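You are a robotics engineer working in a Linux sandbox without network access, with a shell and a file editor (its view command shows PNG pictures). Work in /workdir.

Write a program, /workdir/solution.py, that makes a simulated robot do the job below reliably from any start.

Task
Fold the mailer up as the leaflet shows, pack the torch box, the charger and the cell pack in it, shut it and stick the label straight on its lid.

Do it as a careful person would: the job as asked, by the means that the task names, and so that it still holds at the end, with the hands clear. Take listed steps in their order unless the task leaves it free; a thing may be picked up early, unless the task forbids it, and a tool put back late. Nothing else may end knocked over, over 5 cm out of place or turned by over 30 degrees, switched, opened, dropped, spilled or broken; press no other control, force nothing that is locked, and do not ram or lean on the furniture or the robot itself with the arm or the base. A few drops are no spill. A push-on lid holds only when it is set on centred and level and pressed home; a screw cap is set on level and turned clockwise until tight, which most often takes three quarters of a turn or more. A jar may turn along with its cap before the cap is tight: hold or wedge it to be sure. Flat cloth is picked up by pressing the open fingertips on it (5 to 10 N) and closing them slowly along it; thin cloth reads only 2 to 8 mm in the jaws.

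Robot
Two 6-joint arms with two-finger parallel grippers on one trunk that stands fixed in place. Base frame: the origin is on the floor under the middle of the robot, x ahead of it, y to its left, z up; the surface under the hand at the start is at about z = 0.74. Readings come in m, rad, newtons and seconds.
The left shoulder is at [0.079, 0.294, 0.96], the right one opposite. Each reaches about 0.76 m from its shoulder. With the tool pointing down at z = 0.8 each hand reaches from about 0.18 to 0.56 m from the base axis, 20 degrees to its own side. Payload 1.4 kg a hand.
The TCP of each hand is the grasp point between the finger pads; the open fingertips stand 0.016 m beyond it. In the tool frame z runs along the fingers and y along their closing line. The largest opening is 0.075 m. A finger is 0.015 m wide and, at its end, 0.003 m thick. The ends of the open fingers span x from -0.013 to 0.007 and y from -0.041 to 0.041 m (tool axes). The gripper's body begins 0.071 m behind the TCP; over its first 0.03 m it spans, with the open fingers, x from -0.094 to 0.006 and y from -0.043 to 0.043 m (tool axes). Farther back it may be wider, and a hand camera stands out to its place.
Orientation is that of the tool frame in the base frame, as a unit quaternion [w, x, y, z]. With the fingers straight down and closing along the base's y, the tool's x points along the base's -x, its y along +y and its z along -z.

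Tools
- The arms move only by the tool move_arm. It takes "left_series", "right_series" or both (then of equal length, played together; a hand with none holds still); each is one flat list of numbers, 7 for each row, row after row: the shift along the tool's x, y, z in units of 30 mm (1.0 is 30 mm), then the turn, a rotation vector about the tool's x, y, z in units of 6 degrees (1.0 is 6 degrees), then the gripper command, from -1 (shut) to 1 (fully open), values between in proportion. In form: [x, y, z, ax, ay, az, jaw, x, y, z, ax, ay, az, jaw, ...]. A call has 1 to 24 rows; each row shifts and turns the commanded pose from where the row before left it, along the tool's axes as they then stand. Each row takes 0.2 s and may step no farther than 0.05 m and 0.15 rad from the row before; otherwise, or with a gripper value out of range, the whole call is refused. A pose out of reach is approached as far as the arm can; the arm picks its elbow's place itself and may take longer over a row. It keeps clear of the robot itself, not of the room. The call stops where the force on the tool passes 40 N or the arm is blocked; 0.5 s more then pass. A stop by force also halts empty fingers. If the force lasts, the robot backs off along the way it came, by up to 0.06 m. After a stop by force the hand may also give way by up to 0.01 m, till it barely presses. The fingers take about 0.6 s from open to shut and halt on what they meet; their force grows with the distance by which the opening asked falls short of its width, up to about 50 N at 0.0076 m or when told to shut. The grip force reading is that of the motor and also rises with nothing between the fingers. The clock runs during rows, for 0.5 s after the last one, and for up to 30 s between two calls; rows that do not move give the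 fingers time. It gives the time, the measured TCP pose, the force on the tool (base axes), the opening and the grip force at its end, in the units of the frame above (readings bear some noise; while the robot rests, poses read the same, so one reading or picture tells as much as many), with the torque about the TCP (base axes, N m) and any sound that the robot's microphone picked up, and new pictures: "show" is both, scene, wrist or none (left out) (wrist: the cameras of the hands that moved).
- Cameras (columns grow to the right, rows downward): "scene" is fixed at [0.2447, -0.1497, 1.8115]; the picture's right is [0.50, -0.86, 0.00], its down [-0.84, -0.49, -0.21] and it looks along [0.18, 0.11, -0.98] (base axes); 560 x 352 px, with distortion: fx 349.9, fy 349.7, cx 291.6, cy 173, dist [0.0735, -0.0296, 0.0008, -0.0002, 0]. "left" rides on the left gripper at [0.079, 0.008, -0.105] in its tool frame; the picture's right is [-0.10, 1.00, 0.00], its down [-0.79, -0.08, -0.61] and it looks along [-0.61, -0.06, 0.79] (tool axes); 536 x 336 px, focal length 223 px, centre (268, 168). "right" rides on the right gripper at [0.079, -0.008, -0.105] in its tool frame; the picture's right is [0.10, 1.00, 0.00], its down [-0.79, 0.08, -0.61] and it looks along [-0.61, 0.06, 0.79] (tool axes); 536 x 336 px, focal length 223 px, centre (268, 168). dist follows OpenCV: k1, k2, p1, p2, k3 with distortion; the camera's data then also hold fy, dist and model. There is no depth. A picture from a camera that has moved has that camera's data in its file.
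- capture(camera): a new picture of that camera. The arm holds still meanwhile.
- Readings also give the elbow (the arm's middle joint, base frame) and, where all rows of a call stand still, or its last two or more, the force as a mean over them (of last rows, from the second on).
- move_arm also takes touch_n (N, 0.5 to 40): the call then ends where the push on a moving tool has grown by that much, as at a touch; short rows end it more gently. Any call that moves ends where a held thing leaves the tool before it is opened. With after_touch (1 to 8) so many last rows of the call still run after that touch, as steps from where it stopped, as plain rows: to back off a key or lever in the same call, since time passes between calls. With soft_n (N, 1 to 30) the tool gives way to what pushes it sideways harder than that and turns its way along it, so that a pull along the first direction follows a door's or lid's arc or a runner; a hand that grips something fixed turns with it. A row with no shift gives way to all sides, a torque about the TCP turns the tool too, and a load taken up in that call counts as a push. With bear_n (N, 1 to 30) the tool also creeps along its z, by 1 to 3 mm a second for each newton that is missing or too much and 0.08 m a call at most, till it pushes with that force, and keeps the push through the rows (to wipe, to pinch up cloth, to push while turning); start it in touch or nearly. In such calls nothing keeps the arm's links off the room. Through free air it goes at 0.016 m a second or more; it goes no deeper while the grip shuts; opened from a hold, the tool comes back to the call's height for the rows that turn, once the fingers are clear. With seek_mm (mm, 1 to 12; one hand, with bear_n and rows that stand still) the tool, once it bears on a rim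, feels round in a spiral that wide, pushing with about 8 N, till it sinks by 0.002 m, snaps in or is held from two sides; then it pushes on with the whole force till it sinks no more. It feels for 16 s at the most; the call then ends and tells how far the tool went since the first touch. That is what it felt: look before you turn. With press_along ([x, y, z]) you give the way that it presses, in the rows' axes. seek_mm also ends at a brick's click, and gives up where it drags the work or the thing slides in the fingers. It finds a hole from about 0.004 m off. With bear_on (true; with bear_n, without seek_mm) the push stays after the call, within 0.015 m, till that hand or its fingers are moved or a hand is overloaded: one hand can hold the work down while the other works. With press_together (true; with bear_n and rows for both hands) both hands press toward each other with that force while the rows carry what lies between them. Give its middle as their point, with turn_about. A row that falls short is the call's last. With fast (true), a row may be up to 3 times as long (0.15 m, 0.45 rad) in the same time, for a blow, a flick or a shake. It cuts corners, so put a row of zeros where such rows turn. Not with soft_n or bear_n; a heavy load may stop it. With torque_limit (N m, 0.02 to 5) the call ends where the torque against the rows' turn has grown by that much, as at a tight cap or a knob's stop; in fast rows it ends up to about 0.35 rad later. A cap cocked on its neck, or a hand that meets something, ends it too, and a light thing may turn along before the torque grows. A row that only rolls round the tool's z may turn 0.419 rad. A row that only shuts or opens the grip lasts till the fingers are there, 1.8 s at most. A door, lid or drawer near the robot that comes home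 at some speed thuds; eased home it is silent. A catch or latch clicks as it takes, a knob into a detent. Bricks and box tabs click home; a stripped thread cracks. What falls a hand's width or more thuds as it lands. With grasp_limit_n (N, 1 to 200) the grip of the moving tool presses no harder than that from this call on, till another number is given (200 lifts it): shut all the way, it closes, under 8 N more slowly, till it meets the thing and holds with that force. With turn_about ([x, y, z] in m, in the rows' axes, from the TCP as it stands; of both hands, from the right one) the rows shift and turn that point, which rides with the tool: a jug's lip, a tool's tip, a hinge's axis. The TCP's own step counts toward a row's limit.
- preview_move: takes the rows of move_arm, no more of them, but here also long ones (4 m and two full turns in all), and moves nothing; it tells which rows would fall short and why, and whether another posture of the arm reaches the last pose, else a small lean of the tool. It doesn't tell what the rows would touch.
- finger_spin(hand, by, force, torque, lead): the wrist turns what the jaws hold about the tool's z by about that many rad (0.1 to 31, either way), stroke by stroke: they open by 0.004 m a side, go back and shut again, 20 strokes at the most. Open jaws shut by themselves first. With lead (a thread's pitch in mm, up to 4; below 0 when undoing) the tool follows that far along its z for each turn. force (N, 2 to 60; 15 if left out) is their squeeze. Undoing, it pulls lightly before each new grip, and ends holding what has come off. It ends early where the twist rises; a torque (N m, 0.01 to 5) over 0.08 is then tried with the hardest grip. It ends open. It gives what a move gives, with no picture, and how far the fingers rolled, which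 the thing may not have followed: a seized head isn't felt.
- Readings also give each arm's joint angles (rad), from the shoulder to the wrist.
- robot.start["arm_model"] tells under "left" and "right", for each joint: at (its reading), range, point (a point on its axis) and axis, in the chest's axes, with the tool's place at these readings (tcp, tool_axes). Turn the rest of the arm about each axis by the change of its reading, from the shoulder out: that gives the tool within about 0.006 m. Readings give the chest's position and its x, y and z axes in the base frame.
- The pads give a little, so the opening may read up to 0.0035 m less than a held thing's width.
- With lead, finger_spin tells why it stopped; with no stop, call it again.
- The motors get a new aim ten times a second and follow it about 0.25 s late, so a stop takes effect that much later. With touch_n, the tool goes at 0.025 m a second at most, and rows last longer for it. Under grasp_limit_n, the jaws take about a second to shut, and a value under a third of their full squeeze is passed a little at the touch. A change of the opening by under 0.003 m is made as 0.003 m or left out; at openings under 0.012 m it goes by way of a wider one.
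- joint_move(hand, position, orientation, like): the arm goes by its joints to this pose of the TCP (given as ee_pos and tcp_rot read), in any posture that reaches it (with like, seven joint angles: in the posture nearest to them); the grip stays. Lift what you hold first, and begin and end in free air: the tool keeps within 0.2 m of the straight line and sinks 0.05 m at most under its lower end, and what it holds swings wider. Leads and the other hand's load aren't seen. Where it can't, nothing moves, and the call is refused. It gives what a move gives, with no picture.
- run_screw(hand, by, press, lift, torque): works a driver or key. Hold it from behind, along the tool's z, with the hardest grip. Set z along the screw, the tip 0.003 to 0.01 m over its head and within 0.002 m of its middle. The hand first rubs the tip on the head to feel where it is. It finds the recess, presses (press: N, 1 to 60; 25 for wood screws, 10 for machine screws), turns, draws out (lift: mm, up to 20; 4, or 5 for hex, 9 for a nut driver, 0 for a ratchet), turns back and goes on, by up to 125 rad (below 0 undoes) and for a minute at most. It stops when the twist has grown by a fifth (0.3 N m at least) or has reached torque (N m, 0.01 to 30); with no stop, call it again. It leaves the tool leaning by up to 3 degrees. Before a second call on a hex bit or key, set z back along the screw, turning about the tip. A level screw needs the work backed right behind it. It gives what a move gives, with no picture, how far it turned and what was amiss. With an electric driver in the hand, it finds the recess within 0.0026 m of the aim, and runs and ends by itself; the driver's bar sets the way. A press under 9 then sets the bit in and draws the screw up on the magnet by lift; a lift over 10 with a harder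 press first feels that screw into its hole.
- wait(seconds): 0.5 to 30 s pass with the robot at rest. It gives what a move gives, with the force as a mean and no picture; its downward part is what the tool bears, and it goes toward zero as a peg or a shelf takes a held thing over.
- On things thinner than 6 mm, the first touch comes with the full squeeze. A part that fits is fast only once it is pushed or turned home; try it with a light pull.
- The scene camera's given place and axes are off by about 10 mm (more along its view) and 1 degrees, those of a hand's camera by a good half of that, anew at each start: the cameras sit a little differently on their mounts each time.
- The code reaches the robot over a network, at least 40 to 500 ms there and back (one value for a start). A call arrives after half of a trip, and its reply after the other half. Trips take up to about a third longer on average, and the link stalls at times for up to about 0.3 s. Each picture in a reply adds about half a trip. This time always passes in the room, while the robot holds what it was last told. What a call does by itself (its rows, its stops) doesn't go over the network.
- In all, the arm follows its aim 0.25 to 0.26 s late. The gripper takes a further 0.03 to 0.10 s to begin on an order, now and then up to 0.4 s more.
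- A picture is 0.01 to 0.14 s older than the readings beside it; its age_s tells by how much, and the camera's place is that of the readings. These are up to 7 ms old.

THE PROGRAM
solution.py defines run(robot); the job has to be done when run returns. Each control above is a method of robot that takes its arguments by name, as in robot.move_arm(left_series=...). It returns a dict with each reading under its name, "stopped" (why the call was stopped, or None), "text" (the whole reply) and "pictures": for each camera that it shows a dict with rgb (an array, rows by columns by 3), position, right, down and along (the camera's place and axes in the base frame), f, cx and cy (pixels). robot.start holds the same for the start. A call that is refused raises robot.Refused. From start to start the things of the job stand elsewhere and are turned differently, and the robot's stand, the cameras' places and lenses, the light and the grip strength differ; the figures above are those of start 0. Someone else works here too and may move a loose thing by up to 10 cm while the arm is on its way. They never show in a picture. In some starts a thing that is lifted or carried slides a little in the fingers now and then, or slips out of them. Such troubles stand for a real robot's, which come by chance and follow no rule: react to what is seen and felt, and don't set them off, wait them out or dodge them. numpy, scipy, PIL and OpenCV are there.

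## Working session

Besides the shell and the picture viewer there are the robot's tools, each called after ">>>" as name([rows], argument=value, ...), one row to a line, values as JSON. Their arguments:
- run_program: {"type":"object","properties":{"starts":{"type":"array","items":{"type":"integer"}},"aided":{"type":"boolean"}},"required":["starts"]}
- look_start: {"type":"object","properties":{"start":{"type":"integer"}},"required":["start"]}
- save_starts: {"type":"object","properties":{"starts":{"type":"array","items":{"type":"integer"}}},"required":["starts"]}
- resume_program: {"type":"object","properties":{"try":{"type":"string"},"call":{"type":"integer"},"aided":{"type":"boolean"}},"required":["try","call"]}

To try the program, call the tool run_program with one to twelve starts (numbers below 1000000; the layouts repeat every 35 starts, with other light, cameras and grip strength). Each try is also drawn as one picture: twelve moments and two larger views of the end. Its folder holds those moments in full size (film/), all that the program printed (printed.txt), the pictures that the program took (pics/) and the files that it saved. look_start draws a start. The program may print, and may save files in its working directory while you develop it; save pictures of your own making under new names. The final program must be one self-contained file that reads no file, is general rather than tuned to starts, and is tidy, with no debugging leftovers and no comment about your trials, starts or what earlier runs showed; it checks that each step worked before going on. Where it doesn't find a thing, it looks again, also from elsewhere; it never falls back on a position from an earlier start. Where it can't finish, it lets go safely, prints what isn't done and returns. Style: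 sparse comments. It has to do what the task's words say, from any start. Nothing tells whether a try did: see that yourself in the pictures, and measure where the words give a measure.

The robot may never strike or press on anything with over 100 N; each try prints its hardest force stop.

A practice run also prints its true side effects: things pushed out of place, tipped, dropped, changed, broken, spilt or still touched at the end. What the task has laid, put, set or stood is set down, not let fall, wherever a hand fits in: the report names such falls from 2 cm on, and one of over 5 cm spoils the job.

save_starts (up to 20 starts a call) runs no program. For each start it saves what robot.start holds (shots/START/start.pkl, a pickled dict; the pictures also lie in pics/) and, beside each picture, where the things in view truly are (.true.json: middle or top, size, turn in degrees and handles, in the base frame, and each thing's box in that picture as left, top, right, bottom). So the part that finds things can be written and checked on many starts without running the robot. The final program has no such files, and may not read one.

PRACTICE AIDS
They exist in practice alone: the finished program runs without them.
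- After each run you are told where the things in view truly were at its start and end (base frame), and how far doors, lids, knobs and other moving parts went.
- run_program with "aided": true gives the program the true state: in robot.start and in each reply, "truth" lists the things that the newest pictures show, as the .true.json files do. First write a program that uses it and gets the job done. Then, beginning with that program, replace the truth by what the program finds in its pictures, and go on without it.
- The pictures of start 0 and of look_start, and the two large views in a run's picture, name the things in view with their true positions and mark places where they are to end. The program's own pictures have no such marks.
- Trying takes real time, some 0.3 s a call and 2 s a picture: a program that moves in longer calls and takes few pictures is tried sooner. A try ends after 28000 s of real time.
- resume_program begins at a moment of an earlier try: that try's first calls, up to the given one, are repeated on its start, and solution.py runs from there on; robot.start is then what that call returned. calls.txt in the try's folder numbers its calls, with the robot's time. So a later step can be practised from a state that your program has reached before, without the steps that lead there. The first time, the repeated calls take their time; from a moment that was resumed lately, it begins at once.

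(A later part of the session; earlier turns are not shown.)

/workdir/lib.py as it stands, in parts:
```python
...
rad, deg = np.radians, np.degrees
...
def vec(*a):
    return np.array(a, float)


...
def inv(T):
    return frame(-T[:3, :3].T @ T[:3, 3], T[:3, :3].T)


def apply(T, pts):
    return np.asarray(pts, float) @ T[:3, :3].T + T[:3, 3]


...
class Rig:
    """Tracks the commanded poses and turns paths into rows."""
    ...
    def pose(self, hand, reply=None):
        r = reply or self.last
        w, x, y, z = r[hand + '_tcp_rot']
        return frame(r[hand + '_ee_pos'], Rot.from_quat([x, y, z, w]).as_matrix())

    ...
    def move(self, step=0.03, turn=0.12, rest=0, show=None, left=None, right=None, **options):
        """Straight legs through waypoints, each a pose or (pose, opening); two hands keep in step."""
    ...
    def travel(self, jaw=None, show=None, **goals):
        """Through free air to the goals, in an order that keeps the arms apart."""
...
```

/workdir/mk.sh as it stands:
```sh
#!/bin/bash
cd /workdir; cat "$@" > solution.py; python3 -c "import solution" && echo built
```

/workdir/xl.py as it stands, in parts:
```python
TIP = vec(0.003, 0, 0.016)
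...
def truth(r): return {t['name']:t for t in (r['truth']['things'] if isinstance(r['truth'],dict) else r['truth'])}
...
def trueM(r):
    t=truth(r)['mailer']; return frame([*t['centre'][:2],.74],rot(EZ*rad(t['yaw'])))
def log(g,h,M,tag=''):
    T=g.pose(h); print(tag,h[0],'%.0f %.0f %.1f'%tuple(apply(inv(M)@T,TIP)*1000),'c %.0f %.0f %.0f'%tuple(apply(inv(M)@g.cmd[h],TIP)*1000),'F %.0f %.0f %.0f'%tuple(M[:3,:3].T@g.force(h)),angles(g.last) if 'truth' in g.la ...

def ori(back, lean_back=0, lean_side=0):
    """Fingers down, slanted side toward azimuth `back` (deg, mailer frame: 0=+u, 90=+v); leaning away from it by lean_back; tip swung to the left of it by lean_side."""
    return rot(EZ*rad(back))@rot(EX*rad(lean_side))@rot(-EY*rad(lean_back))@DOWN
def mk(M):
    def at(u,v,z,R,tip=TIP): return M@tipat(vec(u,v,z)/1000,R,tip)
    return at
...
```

```bash
cd /workdir && ls
```

```text
cam.py
crop.py
dev.py
dry.py
e1.py
e2.py
e3.py
e4.py
e5.py
e6.py
fitc.py
geo.py
kin0.py
lib.py
mk.sh
mont.py
outl.py
pics
runs
shots
solution.py
start0
stats.py
v
xl.py
```

```bash
cd /workdir && cat lib.py xl.py e6.py dry.py
```

```text
import numpy as np
import cv2
from scipy.spatial.transform import Rotation as Rot
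from scipy.optimize import least_squares

HANDS = ('left', 'right')
SIDE = {'left': 1, 'right': -1}
DOWN = np.diag([-1., 1., -1.])
EX, EY, EZ = np.eye(3)
rad, deg = np.radians, np.degrees
norm = np.linalg.norm


def vec(*a):
    return np.array(a, float)


def unit(v):
    return np.asarray(v, float) / norm(v)


def rot(v):
    return cv2.Rodrigues(np.asarray(v, float))[0]


def rotvec(R):
    return Rot.from_matrix(R).as_rotvec()


def frame(p, R=np.eye(3)):
    T = np.eye(4)
    T[:3, :3], T[:3, 3] = R, p
    return T


def inv(T):
    return frame(-T[:3, :3].T @ T[:3, 3], T[:3, :3].T)


def apply(T, pts):
    return np.asarray(pts, float) @ T[:3, :3].T + T[:3, 3]


def blend(A, B, s):
    return frame(A[:3, 3] + s * (B[:3, 3] - A[:3, 3]), A[:3, :3] @ rot(s * rotvec(A[:3, :3].T @ B[:3, :3])))


def wrap(a):
    return (a + np.pi) % (2 * np.pi) - np.pi


# Arm geometry; joints are (azimuth, shoulder, elbow, wrist pitch, wrist yaw, roll).
UPPER, FORE, FORE_TILT, WRIST = 0.264, np.hypot(0.245, 0.06), np.arctan2(0.06, 0.245), 0.074
HAND = vec(0.044, 0, 0.1663)
TOOL0 = vec([0, 0, 1], [0, 1, 0], [-1, 0, 0])
Q_LO = vec(-2.5, -1.535, 0.30, -1.535, -1.535, -2.059)
Q_HI = vec(2.5, 2.059, 3.054, 1.535, 1.535, 2.059)


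def shoulder(hand):
    return vec(0.06, 0.3 * SIDE[hand], 0.96)


def links(hand, q):
    """Elbow, wrist pitch point, wrist centre and tool frame."""
    A = rot(EZ * q[0])
    a = q[1] + q[2] - np.pi / 2
    elbow = shoulder(hand) + A @ vec(0.02 + UPPER * np.sin(q[1]), 0, UPPER * np.cos(q[1]))
    pitch = elbow + A @ vec(np.cos(a - FORE_TILT), 0, -np.sin(a - FORE_TILT)) * FORE
    R = A @ rot(EY * (a + q[3]))
    centre = pitch + R[:, 0] * WRIST
    R = R @ rot(EZ * q[4]) @ rot(EX * q[5]) @ TOOL0
    return elbow, pitch, centre, frame(centre + R @ HAND, R)


def fk(hand, q):
    return links(hand, q)[3]


def ik(hand, T):
    """Joint angles and their least margin to a limit (below 0: out of reach)."""
    R = T[:3, :3]
    w = T[:3, 3] - R @ HAND - shoulder(hand)
    az = np.arctan2(w[1], w[0])
    M = rot(-EZ * az) @ R @ TOOL0.T
    yaw = np.arcsin(np.clip(M[1, 0], -1, 1))
    pitch = np.arctan2(-M[2, 0], M[0, 0])
    roll = np.arctan2(-M[1, 2], M[1, 1])
    x = np.hypot(w[0], w[1]) - 0.02 - WRIST * np.cos(pitch)
    z = w[2] + WRIST * np.sin(pitch)
    d = np.hypot(x, z)
    c = (d * d - UPPER ** 2 - FORE ** 2) / (2 * UPPER * FORE)
    bend = np.arccos(np.clip(c, -1, 1))
    q1 = np.arctan2(x, z) - np.arctan2(FORE * np.sin(bend), UPPER + FORE * np.cos(bend))
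    q2 = bend + FORE_TILT
    q = vec(az, q1, q2, wrap(pitch - (q1 + q2 - np.pi / 2)), yaw, roll)
    margin = min((q - Q_LO).min(), (Q_HI - q).min())
    return q, min(margin, 6 * (UPPER + FORE - d))


# Balls (x, y, z, radius) that fill the hand, in the tool frame, and the wrist, about its centre.
HAND_BALLS = vec([0, 0, 5, 10], [-22, 0, -30, 20], [-10, 32, -78, 15], [-10, -32, -78, 15], [-88, 35, -72, 15],
                 [-88, -35, -72, 15], [-48, 0, -90, 35], [-44, 0, -135, 35], [90, 0, -127, 15], [56, 0, -104, 14]) / 1000
WRIST_BALLS = vec([0, 0, 13, 33], [0, 0, 45, 33], [4, 0, 76, 32], [-22, 0, 72, 32], [-71, 0, 7, 49]) / 1000


def balls(hand, T):
    q = ik(hand, T)[0]
    elbow, pitch, centre, _ = links(hand, q)
    W = frame(centre, rot(EZ * q[0]) @ rot(EY * (q[1] + q[2] + q[3] - np.pi / 2)))
    fore = [[*(pitch + s * (elbow - pitch)), 0.035] for s in (0.25, 0.5, 0.75, 1)]
    return np.vstack([np.c_[apply(T, HAND_BALLS[:, :3]), HAND_BALLS[:, 3]],
                      np.c_[apply(W, WRIST_BALLS[:, :3]), WRIST_BALLS[:, 3]], fore])


def gap(left, right):
    a, b = balls('left', left), balls('right', right)
    return (norm(a[:, None, :3] - b[:, :3], axis=-1) - a[:, 3:] - b[:, 3]).min()


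def trunk_gap(T):
    """Room left between a hand and the robot's platform."""
    body, camera = apply(T, [[-0.044, 0, -0.075], [0.079, 0, -0.105]])
    return min(max(body[0] - 0.225, body[2] - 0.97, abs(body[1]) - 0.49), max(camera[0] - 0.2, camera[2] - 0.86))


def tool(p, along, closing):
    """Tool frame from the fingers' direction and the closing line."""
    z = unit(along)
    y = unit(closing - z * np.dot(closing, z))
    return frame(p, np.c_[np.cross(y, z), y, z])


class Rig:
    """Tracks the commanded poses and turns paths into rows."""

    def __init__(self, robot):
        self.robot = robot
        self.last = robot.start
        self.cmd = {h: self.pose(h) for h in HANDS}
        self.jaw = {h: self.width(h) for h in HANDS}

    def pose(self, hand, reply=None):
        r = reply or self.last
        w, x, y, z = r[hand + '_tcp_rot']
        return frame(r[hand + '_ee_pos'], Rot.from_quat([x, y, z, w]).as_matrix())

    def width(self, hand):
        return self.last[hand + '_width']

    def force(self, hand):
        return np.array(self.last[hand + '_ft_force'])

    def play(self, paths, show=None, **options):
        """paths: hand -> equally long lists of (pose, opening)."""
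        n = len(next(iter(paths.values())))
        size = int(np.ceil(n / np.ceil(n / 24)))
        for i in range(0, n, size):
            call = dict(options)
            for hand, path in paths.items():
                rows, T = [], self.cmd[hand]
                for U, jaw in path[i:i + size]:
                    D = inv(T) @ U
                    rows += [*(D[:3, 3] / 0.03), *(deg(rotvec(D[:3, :3])) / 6), np.clip(jaw / 0.0375 - 1, -1, 1)]
                    T = U
                call[hand + '_series'] = [float(v) for v in rows]
                self.cmd[hand], self.jaw[hand] = T, jaw
            if show and i + size >= n:
                call['show'] = show
            self.last = self.robot.move_arm(**call)
            if self.last['stopped'] or 'out of reach' in self.last['text']:
                for hand in paths:
                    self.cmd[hand] = self.pose(hand)
                break
        return self.last

    def move(self, step=0.03, turn=0.12, rest=0, show=None, left=None, right=None, **options):
        """Straight legs through waypoints, each a pose or (pose, opening); two hands keep in step."""
        ways = {h: w if isinstance(w, list) else [w] for h, w in (('left', left), ('right', right)) if w is not None}
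        now = {h: (self.cmd[h], self.jaw[h]) for h in ways}
        paths = {h: [] for h in ways}
        for k in range(max(map(len, ways.values()))):
            goal, n = {}, 1
            for h, w in ways.items():
                g = w[min(k, len(w) - 1)]
                goal[h] = g if isinstance(g, tuple) else (g, now[h][1])
                D = inv(now[h][0]) @ goal[h][0]
                n = max(n, int(np.ceil(max(norm(D[:3, 3]) / step, norm(rotvec(D[:3, :3])) / turn))))
            for h in ways:
                paths[h] += [(blend(now[h][0], goal[h][0], (i + 1) / n), goal[h][1]) for i in range(n)]
            now = goal
        for h in ways:
            paths[h] += [now[h]] * rest
        return self.play(paths, show, **options)

    def swing(self, hand, T, n=8):
        """Waypoints to T along the joints' straight line."""
        a, b = ik(hand, self.cmd[hand])[0], ik(hand, T)[0]
        return [fk(hand, a + (b - a) * (i + 1) / n) for i in range(n - 1)] + [T]

    def travel(self, jaw=None, show=None, **goals):
        """Through free air to the goals, in an order that keeps the arms apart."""
        def legs(*stages):
            now, out = dict(self.cmd), []
            for stage in stages:
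                q = {h: (ik(h, now[h])[0], ik(h, T)[0]) for h, T in stage.items()}
                for s in np.arange(1, 9) / 8:
                    for h, (a, b) in q.items():
                        now[h] = stage[h] if s == 1 else fk(h, a + (b - a) * s)
                    out.append(dict(now))
            return out

        aside = {h: frame([0.31, 0.3 * SIDE[h], max(0.93, self.cmd[h][2, 3])], DOWN) for h in goals}
        orders = [legs(goals)] + [legs(*({h: goals[h]} for h in hs)) for hs in (list(goals), list(goals)[::-1])]
        orders.append(legs(aside, goals))
        room = [min(gap(p['left'], p['right']) for p in path) for path in orders]
        enough = min(0.025, gap(self.cmd['left'], self.cmd['right']), gap(*orders[0][-1].values())) - 0.002
        path = orders[next((i for i, r in enumerate(room) if r >= enough), int(np.argmax(room)))]
        jaws = {h: self.jaw[h] if jaw is None else jaw[h] if isinstance(jaw, dict) else jaw for h in goals}
        return self.move(step=0.04, turn=0.14, show=show, **{h: [(p[h], jaws[h]) for p in path] for h in goals})


TIP = vec(0.003, 0, 0.016)
np.set_printoptions(precision=4,suppress=True,linewidth=170)
def aim(az,tilt,roll=0): return rot(EZ*rad(az))@rot(-EY*rad(tilt))@DOWN@rot(EZ*rad(roll))
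def tipat(p,R,tip=TIP): return frame(np.array(p)-R@tip,R)
def truth(r): return {t['name']:t for t in (r['truth']['things'] if isinstance(r['truth'],dict) else r['truth'])}
SHORT={'left inner wall':'Li','left wall top':'Lt','left outer wall':'Lo','right inner wall':'Ri','right wall top':'Rt','right outer wall':'Ro','front wall':'F','back wall':'B','lid':'lid','tuck flap':'tuck','left front ear':'eLF','right front ear':'eRF','left back ear':'eLB','right back ear':'eRB','left lid wing':'wL','right lid wing':'wR'}
def angles(r):
    t=truth(r); s=' '.join(f"{v}={t['mailer '+k]['now']:.0f}" for k,v in SHORT.items() if 'mailer '+k in t and abs(t['mailer '+k]['now'])>.5)
    if 'mailer' in t: s+=' |%.0f %.0f %.0f y%.0f t%.0f'%(*(np.array(t['mailer']['centre'])*1000),t['mailer']['yaw'],t['mailer']['tilt'])
    return s
def trueM(r):
    t=truth(r)['mailer']; return frame([*t['centre'][:2],.74],rot(EZ*rad(t['yaw'])))
def log(g,h,M,tag=''):
    T=g.pose(h); print(tag,h[0],'%.0f %.0f %.1f'%tuple(apply(inv(M)@T,TIP)*1000),'c %.0f %.0f %.0f'%tuple(apply(inv(M)@g.cmd[h],TIP)*1000),'F %.0f %.0f %.0f'%tuple(M[:3,:3].T@g.force(h)),angles(g.last) if 'truth' in g.last else '')

def ori(back, lean_back=0, lean_side=0):
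    """Fingers down, slanted side toward azimuth `back` (deg, mailer frame: 0=+u, 90=+v); leaning away from it by lean_back; tip swung to the left of it by lean_side."""
    return rot(EZ*rad(back))@rot(EX*rad(lean_side))@rot(-EY*rad(lean_back))@DOWN
def mk(M):
    def at(u,v,z,R,tip=TIP): return M@tipat(vec(u,v,z)/1000,R,tip)
    return at
def margins(h,ws):
    return round(min(ik(h,w[0] if isinstance(w,tuple) else w)[1] for w in ws),2)
def slide(g,M,G):
    a=wrap(np.arctan2(G[1,0],G[0,0])-np.arctan2(M[1,0],M[0,0]))
    d=M[:3,:3].T@rot(-EZ*a/2)@EY
    P={h:vec(0,.01,0)+SIDE[h]*.09*d for h in HANDS}
    R={'left':aim(-20,10),'right':aim(20,10)}
    W=lambda Q,z,k=1:{h:tipat(apply(Q,P[h]*k+EZ*z),R[h]) for h in HANDS}
    g.travel(jaw=0,**W(M,.05))
    g.move(**W(M,.012),step=.015); g.move(**W(M,-.008),step=.005)
    off={h:apply(inv(M)@g.pose(h),TIP)-P[h] for h in HANDS}
    g.move(**{h:[W(blend(M,G,s),-.008,1.05)[h] for s in (.25,.5,.75,1)] for h in HANDS},step=.01,rest=1)
    for i in range(2):
        e={h:(apply(G,P[h]+off[h])-apply(g.pose(h),TIP))*[1,1,0] for h in HANDS}
        g.move(**{h:frame(e[h])@g.cmd[h] for h in HANDS},step=.005,rest=1)
    g.move(**{h:frame(EZ*.003)@g.pose(h) for h in HANDS},step=.01)
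    g.move(**W(G,.1),show='both')
_play=Rig.play
def play(self,paths,show=None,**o):
    r=_play(self,paths,show,**o)
    t=[l for l in r['text'].split('\n') if any(k in l for k in ('stopped','reach','sound','heard'))]
    if t: print('   !',' / '.join(t)[:230].replace('out of reach, approached as far as the arm can',''))
    return r
Rig.play=play

def tipz(g,h,M,tp=TIP): return apply(inv(M)@g.pose(h),tp)[2]*1000
def run(robot):
    g=Rig(robot)
    Rr=ori(225,0,-50)
    M=trueM(g.last); at=mk(M)
    J=.02; R=ori(90,15,-20); tp=TIP+vec(0,J/2,0); v=85
    g.travel(left=at(-160,v,50,R,tp),right=at(10,-15,60,Rr),jaw=dict(left=J,right=0))
    g.move(left=at(-160,v,15,R,tp),right=at(10,-15,15,Rr),step=.015)
    g.move(left=at(-160,v,-10,R,tp),right=at(10,-15,-35,Rr),step=.005,rest=1,show='scene'); z0=tipz(g,'left',M,tp); log(g,'right',M,z0)
    g.move(left=[at(-160,v,z0-3,R,tp),at(-151+22,v,z0-3,R,tp)],step=.005); log(g,'left',M,'push')
    g.move(left=at(-151+22,v,z0+15,R,tp),step=.004); log(g,'left',M,'lift')
    g.move(left=at(-151+28,v,z0+34,R,tp),step=.004); log(g,'left',M,'lift')
    g.move(left=at(-175,v,z0+34,R,tp),step=.01); log(g,'left',M,'off')
    R=ori(105,0,-57); v=97
    g.move(left=(at(-175,v,30,R),0)); 
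    g.move(left=at(-165,v,-5,R),step=.005,rest=1); z0=tipz(g,'left',M); log(g,'left',M,'down')
    g.move(left=[at(-165,v,z0+1,R),at(-120,v,z0+1,R)],step=.008); log(g,'left',M,'in')
    g.move(left=at(-75,v,z0+1,R),step=.008,show='both'); log(g,'left',M,'in')
    def arc(a,r=38,u=-75,R=R): return at(u,61.5+r*np.cos(rad(a)),r*np.sin(rad(a))+3,R)
    g.move(left=[arc(a) for a in (15,30)],step=.006); log(g,'left',M,'30')
    g.move(left=[arc(a) for a in (45,60)],step=.006); log(g,'left',M,'60')
    R=ori(90,0,-57)
    g.move(left=[arc(a,42,R=R) for a in (75,90,105)],step=.008,show='both'); log(g,'left',M,'105')
    g.move(left=[arc(a,45,R=R) for a in (120,135)],step=.008,show='both'); log(g,'left',M,'135');log(g,'right',M)
    g.move(right=[at(10,-15,10,Rr),at(180,-60,40,ori(235,0,-50))],step=.02); log(g,'left',M,'pin off')
    g.move(left=[arc(a,45,R=R) for a in (150,165,180,195)],step=.008,show='both'); log(g,'left',M,'195')
    g.move(left=[arc(a,45,R=R) for a in (165,140,115,90,70)]+[at(-200,90,60,R)],step=.015,show='both'); log(g,'left',M,'back')
# dry run of solution.py on a perfect robot: prints reach / clearance warnings.  usage: dry.py [x y yaw]
import sys,pickle,json,copy,importlib
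from lib import *
import solution
class Fake:
    Refused=RuntimeError
    def __init__(s,x,y,yaw):
        s.T={'left':frame([.33,.3,.95],DOWN),'right':frame([.33,-.3,.95],DOWN)}; s.j={h:.075 for h in HANDS}; s.n=0
        s.truth=[dict(name='mailer',centre=[x,y,.741],yaw=yaw,tilt=0)]; s.truth+=[dict(name='mailer '+k,now=0) for k in solution.SHORT]; s.start=s.rep()
    def rep(s):
        r=dict(stopped=None,text='',pictures={},truth=s.truth,time=0)
        for h in HANDS:
            x,y,z,w=Rot.from_matrix(s.T[h][:3,:3]).as_quat()
            r.update({h+'_ee_pos':s.T[h][:3,3].copy(),h+'_tcp_rot':[w,x,y,z],h+'_width':s.j[h],h+'_ft_force':[0,0,0],h+'_finger_force':0})
        return r
    def move_arm(s,left_series=None,right_series=None,**k):
        s.n+=1; S={h:np.reshape(v,(-1,7)) for h,v in (('left',left_series),('right',right_series)) if v is not None}
        w=dict(gap=9,left=9,right=9,trunk=9); qq={}
        for i in range(len(next(iter(S.values())))):
            for h,v in S.items():
                assert norm(v[i,:3])*.03<=.05 and rad(norm(v[i,3:6])*6)<=.15,'long row'
                s.T[h]=s.T[h]@frame(v[i,:3]*.03,rot(rad(v[i,3:6]*6))); s.j[h]=(v[i,6]+1)*.0375
                q,m=ik(h,s.T[h])
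                if m<w[h]: w[h]=m; qq[h]=q
                w['trunk']=min(w['trunk'],trunk_gap(s.T[h]))
            w['gap']=min(w['gap'],gap(s.T['left'],s.T['right']))
        bad={k:round(float(v),3) for k,v in w.items() if v<dict(gap=.012,trunk=.005).get(k,.08)}
        if bad:
            import traceback
            st=[f'{f.name}:{f.lineno}' for f in traceback.extract_stack() if f.filename.endswith('solution.py') and f.name not in ('play','move')]
            print('!! call',s.n,st,bad,{h:np.round(q,2).tolist() for h,q in qq.items() if h in bad},file=sys.stderr)
        return s.rep()
    def wait(s,**k): return s.rep()
    def capture(s,**k): return s.rep()
a=[float(v) for v in sys.argv[1:]] or [.40,0,-90]
import io,contextlib
f=Fake(*a)
with contextlib.redirect_stdout(io.StringIO()): solution.run(f)
print('calls',f.n)
```

```bash
cd /workdir && sed -i 's/at(180,-60,40,ori(235,0,-50))/at(150,-40,50,ori(215,0,-50))/' e6.py && ./mk.sh lib.py xl.py e6.py && python dry.py .394 .013 -88
```

```text
built
calls 18
```

View /workdir/start0/pics/000_scene.png

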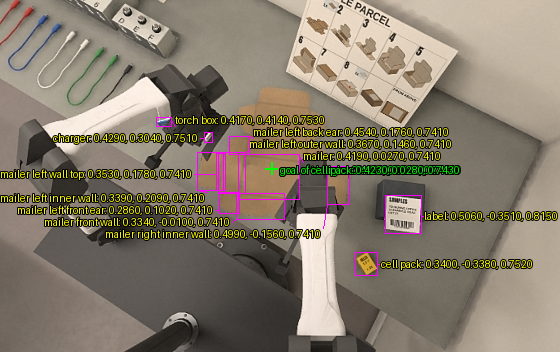

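>>> resume_program(try="020_start1", call=8, aided=true)

```text
start 1: the program ran to its end; ended at 62 s after 18 calls; force stops 0; side effects: none; picture: runs/026_start1/film.png
truly, at the start (base frame, m): mailer middle [0.411, 0.055, 0.741], turned -83.0 degrees; torch box middle [0.312, 0.351, 0.753], turned 141.0 degrees; mailer inside top [0.415, 0.055, 0.743], turned -83.0 degrees; charger middle [0.607, 0.314, 0.751], turned 164.0 degrees; cell pack middle [0.317, -0.252, 0.752], turned -79.0 degrees; label middle [0.479, -0.366, 0.815], turned -77.0 degrees; mailer right front ear middle [0.334, -0.078, 0.741], turned to -0.0 degrees (shut 90.0, open 0.0); mailer right wall top middle [0.43, -0.109, 0.741], turned to 0.0 degrees (shut 90.0, open 0.0); mailer right inner wall middle [0.434, -0.143, 0.741], turned to 0.0 degrees (shut 90.0, open 0.0); mailer right outer wall middle [0.426, -0.075, 0.741], turned to 0.0 degrees (shut 90.0, open 0.0); mailer left front ear middle [0.306, 0.166, 0.741], turned to -0.0 degrees (shut 90.0, open 0.0); mailer front wall middle [0.319, 0.044, 0.741], turned to 0.0 degrees (shut 90.0, open 0.0); mailer left outer wall middle [0.396, 0.184, 0.741], turned to 0.0 degrees (shut 90.0, open 0.0); mailer left wall top middle [0.392, 0.218, 0.741], turned to 0.0 degrees (shut 90.0, open 0.0); mailer left inner wall middle [0.388, 0.252, 0.741], turned to 0.0 degrees (shut 90.0, open 0.0); mailer right back ear middle [0.517, -0.056, 0.741], turned to 0.0 degrees (shut 90.0, open 0.0)
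truly, at the end (base frame, m): mailer middle [0.391, 0.004, 0.742], turned -91.0 degrees; torch box middle [0.312, 0.351, 0.753], turned 141.0 degrees; mailer inside top [0.395, 0.004, 0.743], turned -91.0 degrees; charger middle [0.607, 0.314, 0.751], turned 164.0 degrees; cell pack middle [0.317, -0.252, 0.752], turned -79.0 degrees; label middle [0.479, -0.366, 0.815], turned -77.0 degrees; mailer right wall top middle [0.389, -0.16, 0.742], turned to 0.0 degrees (shut 90.0, open 0.0); mailer right outer wall middle [0.39, -0.126, 0.742], turned to 0.0 degrees (shut 90.0, open 0.0); mailer right inner wall middle [0.389, -0.195, 0.742], turned to 0.0 degrees (shut 90.0, open 0.0); mailer right front ear middle [0.298, -0.117, 0.742], turned to 0.0 degrees (shut 90.0, open 0.0); mailer left inner wall middle [0.394, 0.204, 0.742], turned to 0.0 degrees (shut 90.0, open 0.0); mailer left back ear middle [0.485, 0.126, 0.743], turned to 3.0 degrees (shut 90.0, open 0.0); mailer left wall top middle [0.394, 0.169, 0.742], turned to 0.0 degrees (shut 90.0, open 0.0); mailer right back ear middle [0.481, -0.119, 0.742], turned to 0.0 degrees (shut 90.0, open 0.0); mailer left outer wall middle [0.393, 0.134, 0.742], turned to 0.0 degrees (shut 90.0, open 0.0); mailer left lid wing middle [0.578, 0.112, 0.742], turned to 0.0 degrees (shut 90.0, open 0.0)
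truly, parts that move: mailer right front ear turns from 90 (shut) to 0 (open) degrees: -0 at the start, -0 to -0 on the way, 0 at the end; mailer right wall top turns from 90 (shut) to 0 (open) degrees: 0 at the start, 0 to 0 on the way, 0 at the end; mailer right inner wall turns from 90 (shut) to 0 (open) degrees: 0 at the start, 0 to 0 on the way, 0 at the end; mailer right outer wall turns from 90 (shut) to 0 (open) degrees: 0 at the start, 0 to 0 on the way, 0 at the end; mailer left front ear turns from 90 (shut) to 0 (open) degrees: -0 at the start, -0 to -0 on the way, 0 at the end; mailer front wall turns from 90 (shut) to 0 (open) degrees: 0 at the start, 0 to 0 on the way, 0 at the end; mailer left outer wall turns from 90 (shut) to 0 (open) degrees: 0 at the start, 0 to 0 on the way, 0 at the end; mailer left wall top turns from 90 (shut) to 0 (open) degrees: 0 at the start, 0 to 0 on the way, 0 at the end
1.6974109209949435 r -13 10 20.1 c 10 -15 -35 F 1 -1 6  |396 14 741 y-88 t0
push l -136 90 6.1 c -120 85 2 F -5 -2 -1  |396 14 741 y-88 t0
lift l -135 91 13.4 c -120 85 20 F -4 1 -2 eLB=6 |396 13 741 y-88 t0
lift l -115 87 36.3 c -114 85 39 F 1 -0 -1 eLB=3 |396 13 741 y-88 t0
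off l -163 89 38.6 c -166 85 39 F -1 -0 1 eLB=3 |396 13 741 y-88 t0
down l -163 102 0.6 c -165 97 -5 F -0 1 -0 eLB=3 |396 13 741 y-88 t0
in l -118 103 1.8 c -120 97 2 F -1 -1 2  |397 10 741 y-91 t0
in l -72 100 5.5 c -75 97 2 F -1 0 0 eLB=3 |397 10 741 y-91 t0
30 l -73 99 23.8 c -75 94 22 F -0 -0 -1 eLB=3 |397 10 741 y-91 t0
60 l -74 83 36.6 c -75 80 36 F -0 2 -1 eLB=3 |397 10 741 y-91 t0
105 l -74 54 44.2 c -75 51 44 F -0 2 -0 eLB=3 |397 10 741 y-91 t0
135 l -73 32 35.7 c -75 30 35 F -1 2 -1 eLB=3 |397 10 741 y-91 t0
 r -12 12 20.3 c 10 -15 -35 F 2 -2 8 eLB=3 |397 10 741 y-91 t0
pin off l -73 32 35.4 c -75 30 35 F -0 1 -1 eLB=3 |391 4 742 y-91 t0
195 l -72 22 -2.0 c -75 18 -9 F 0 -2 1 eLB=3 |391 4 742 y-91 t0
back l -196 97 63.8 c -200 90 60 F 2 -5 1 eLB=3 |391 4 742 y-91 t0
```

View /workdir/runs/026_start1/film.png

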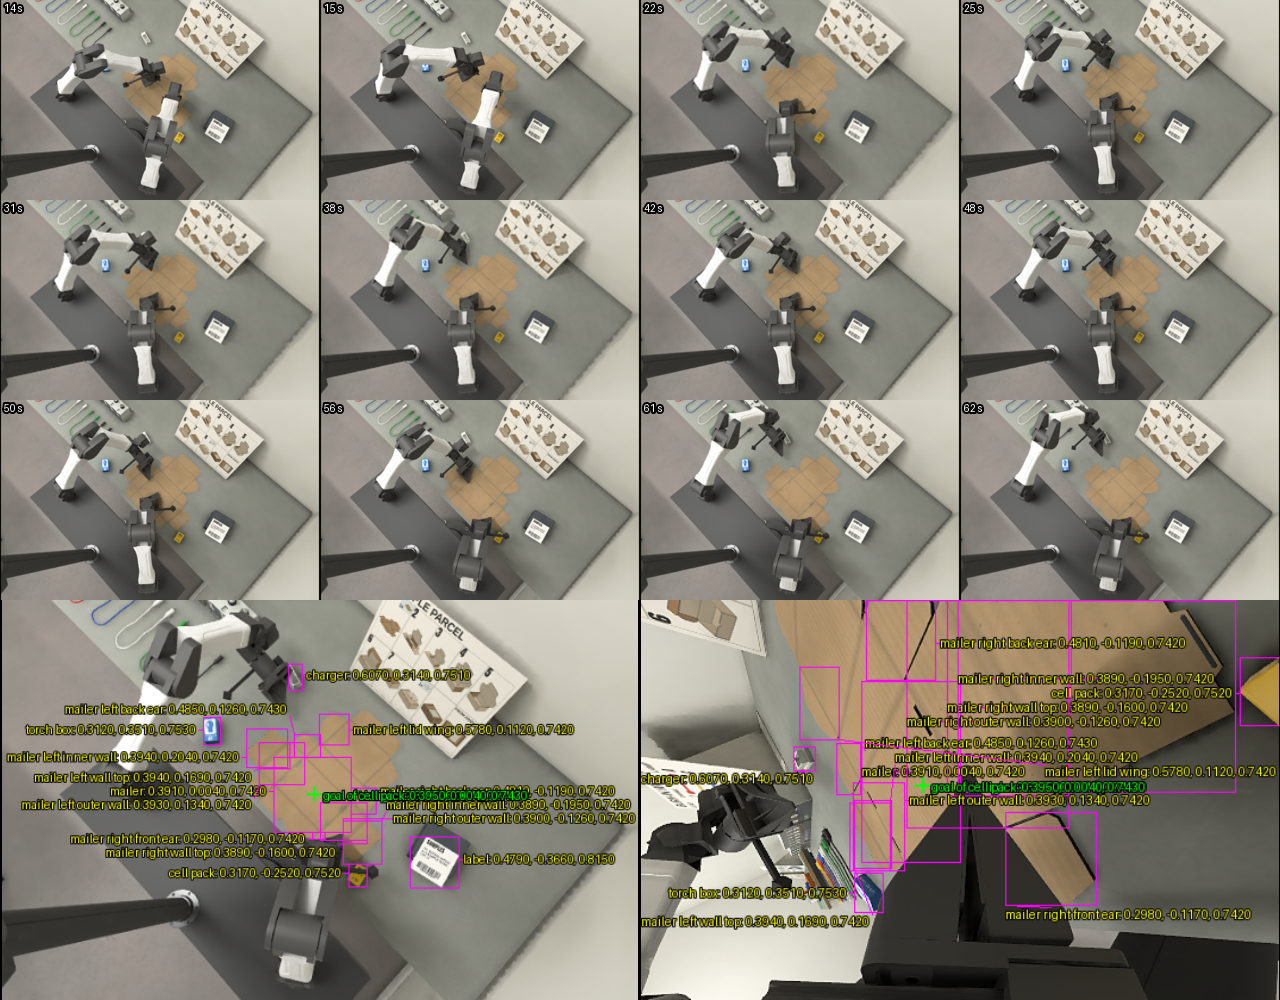

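```bash
cd /workdir && cat > e7.py <<'E'

def tipz(g,h,M,tp=TIP): return apply(inv(M)@g.pose(h),tp)[2]*1000
def run(robot):
    g=Rig(robot)
    Rr=ori(90,0,25)
    M=trueM(g.last); at=mk(M)
    J=.07; R=ori(90,15,-12); tp=TIP+vec(0,J/2,0); v=85
    g.travel(left=at(-165,v,50,R,tp),right=at(60,-10,60,Rr),jaw=dict(left=J,right=0))
    g.move(left=at(-165,v,15,R,tp),right=at(60,-10,15,Rr),step=.015)
    g.move(left=at(-165,v,-10,R,tp),right=at(60,-10,-35,Rr),step=.005,rest=1,show='scene'); z0=tipz(g,'left',M,tp); log(g,'right',M,z0)
    for k in range(2):
        g.move(left=[at(-165,v,z0-3,R,tp),at(-151+24,v,z0-3,R,tp)],step=.008); log(g,'left',M,'push')
        g.move(left=[at(-151+28,v,z0+14,R,tp),at(-151+36,v,z0+28,R,tp)],step=.02); log(g,'left',M,'lift')
        g.move(left=[at(-170,v,z0+28,R,tp),at(-170,v,z0+8,R,tp)],step=.015); log(g,'left',M,'off')
        if truth(g.last)['mailer left back ear']['now']>12: break
        g.move(left=at(-165,v,-10,R,tp),step=.005)
    R=ori(105,0,-57); v=97
    g.move(left=(at(-185,v,30,R),0)); 
    g.move(left=at(-175,v,-5,R),step=.005,rest=1); z0=tipz(g,'left',M); log(g,'left',M,'down')
    g.move(left=[at(-165,v,z0-1,R),at(-120,v,z0-1,R)],step=.008); log(g,'left',M,'in')
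    g.move(left=at(-70,v,z0-1,R),step=.008,show='both'); log(g,'left',M,'in')
    def arc(a,r=38,u=-70,R=R): return at(u,61.5+r*np.cos(rad(a)),r*np.sin(rad(a))+3,R)
    g.move(left=[arc(a) for a in (15,30)],step=.006); log(g,'left',M,'30')
    g.move(left=[arc(a) for a in (45,60)],step=.006); log(g,'left',M,'60')
    R=ori(90,0,-57)
    g.move(left=[arc(a,42,R=R) for a in (75,90,105)],step=.008,show='both'); log(g,'left',M,'105')
    g.move(left=[arc(a,45,R=R) for a in (120,135)],step=.008,show='both'); log(g,'left',M,'135');log(g,'right',M)
    g.move(right=[at(60,-10,10,Rr),at(220,-30,40,Rr)],step=.02); log(g,'left',M,'pin off')
    g.move(left=[arc(a,45,R=R) for a in (150,165,180,195)],step=.008,show='both'); log(g,'left',M,'195')
    g.move(left=[arc(a,45,R=R) for a in (165,140,115,90,70)]+[at(-200,90,60,R)],step=.015,show='both'); log(g,'left',M,'back')
E
./mk.sh lib.py xl.py e7.py && python dry.py .394 .013 -88
```

```text
built
calls 22
```

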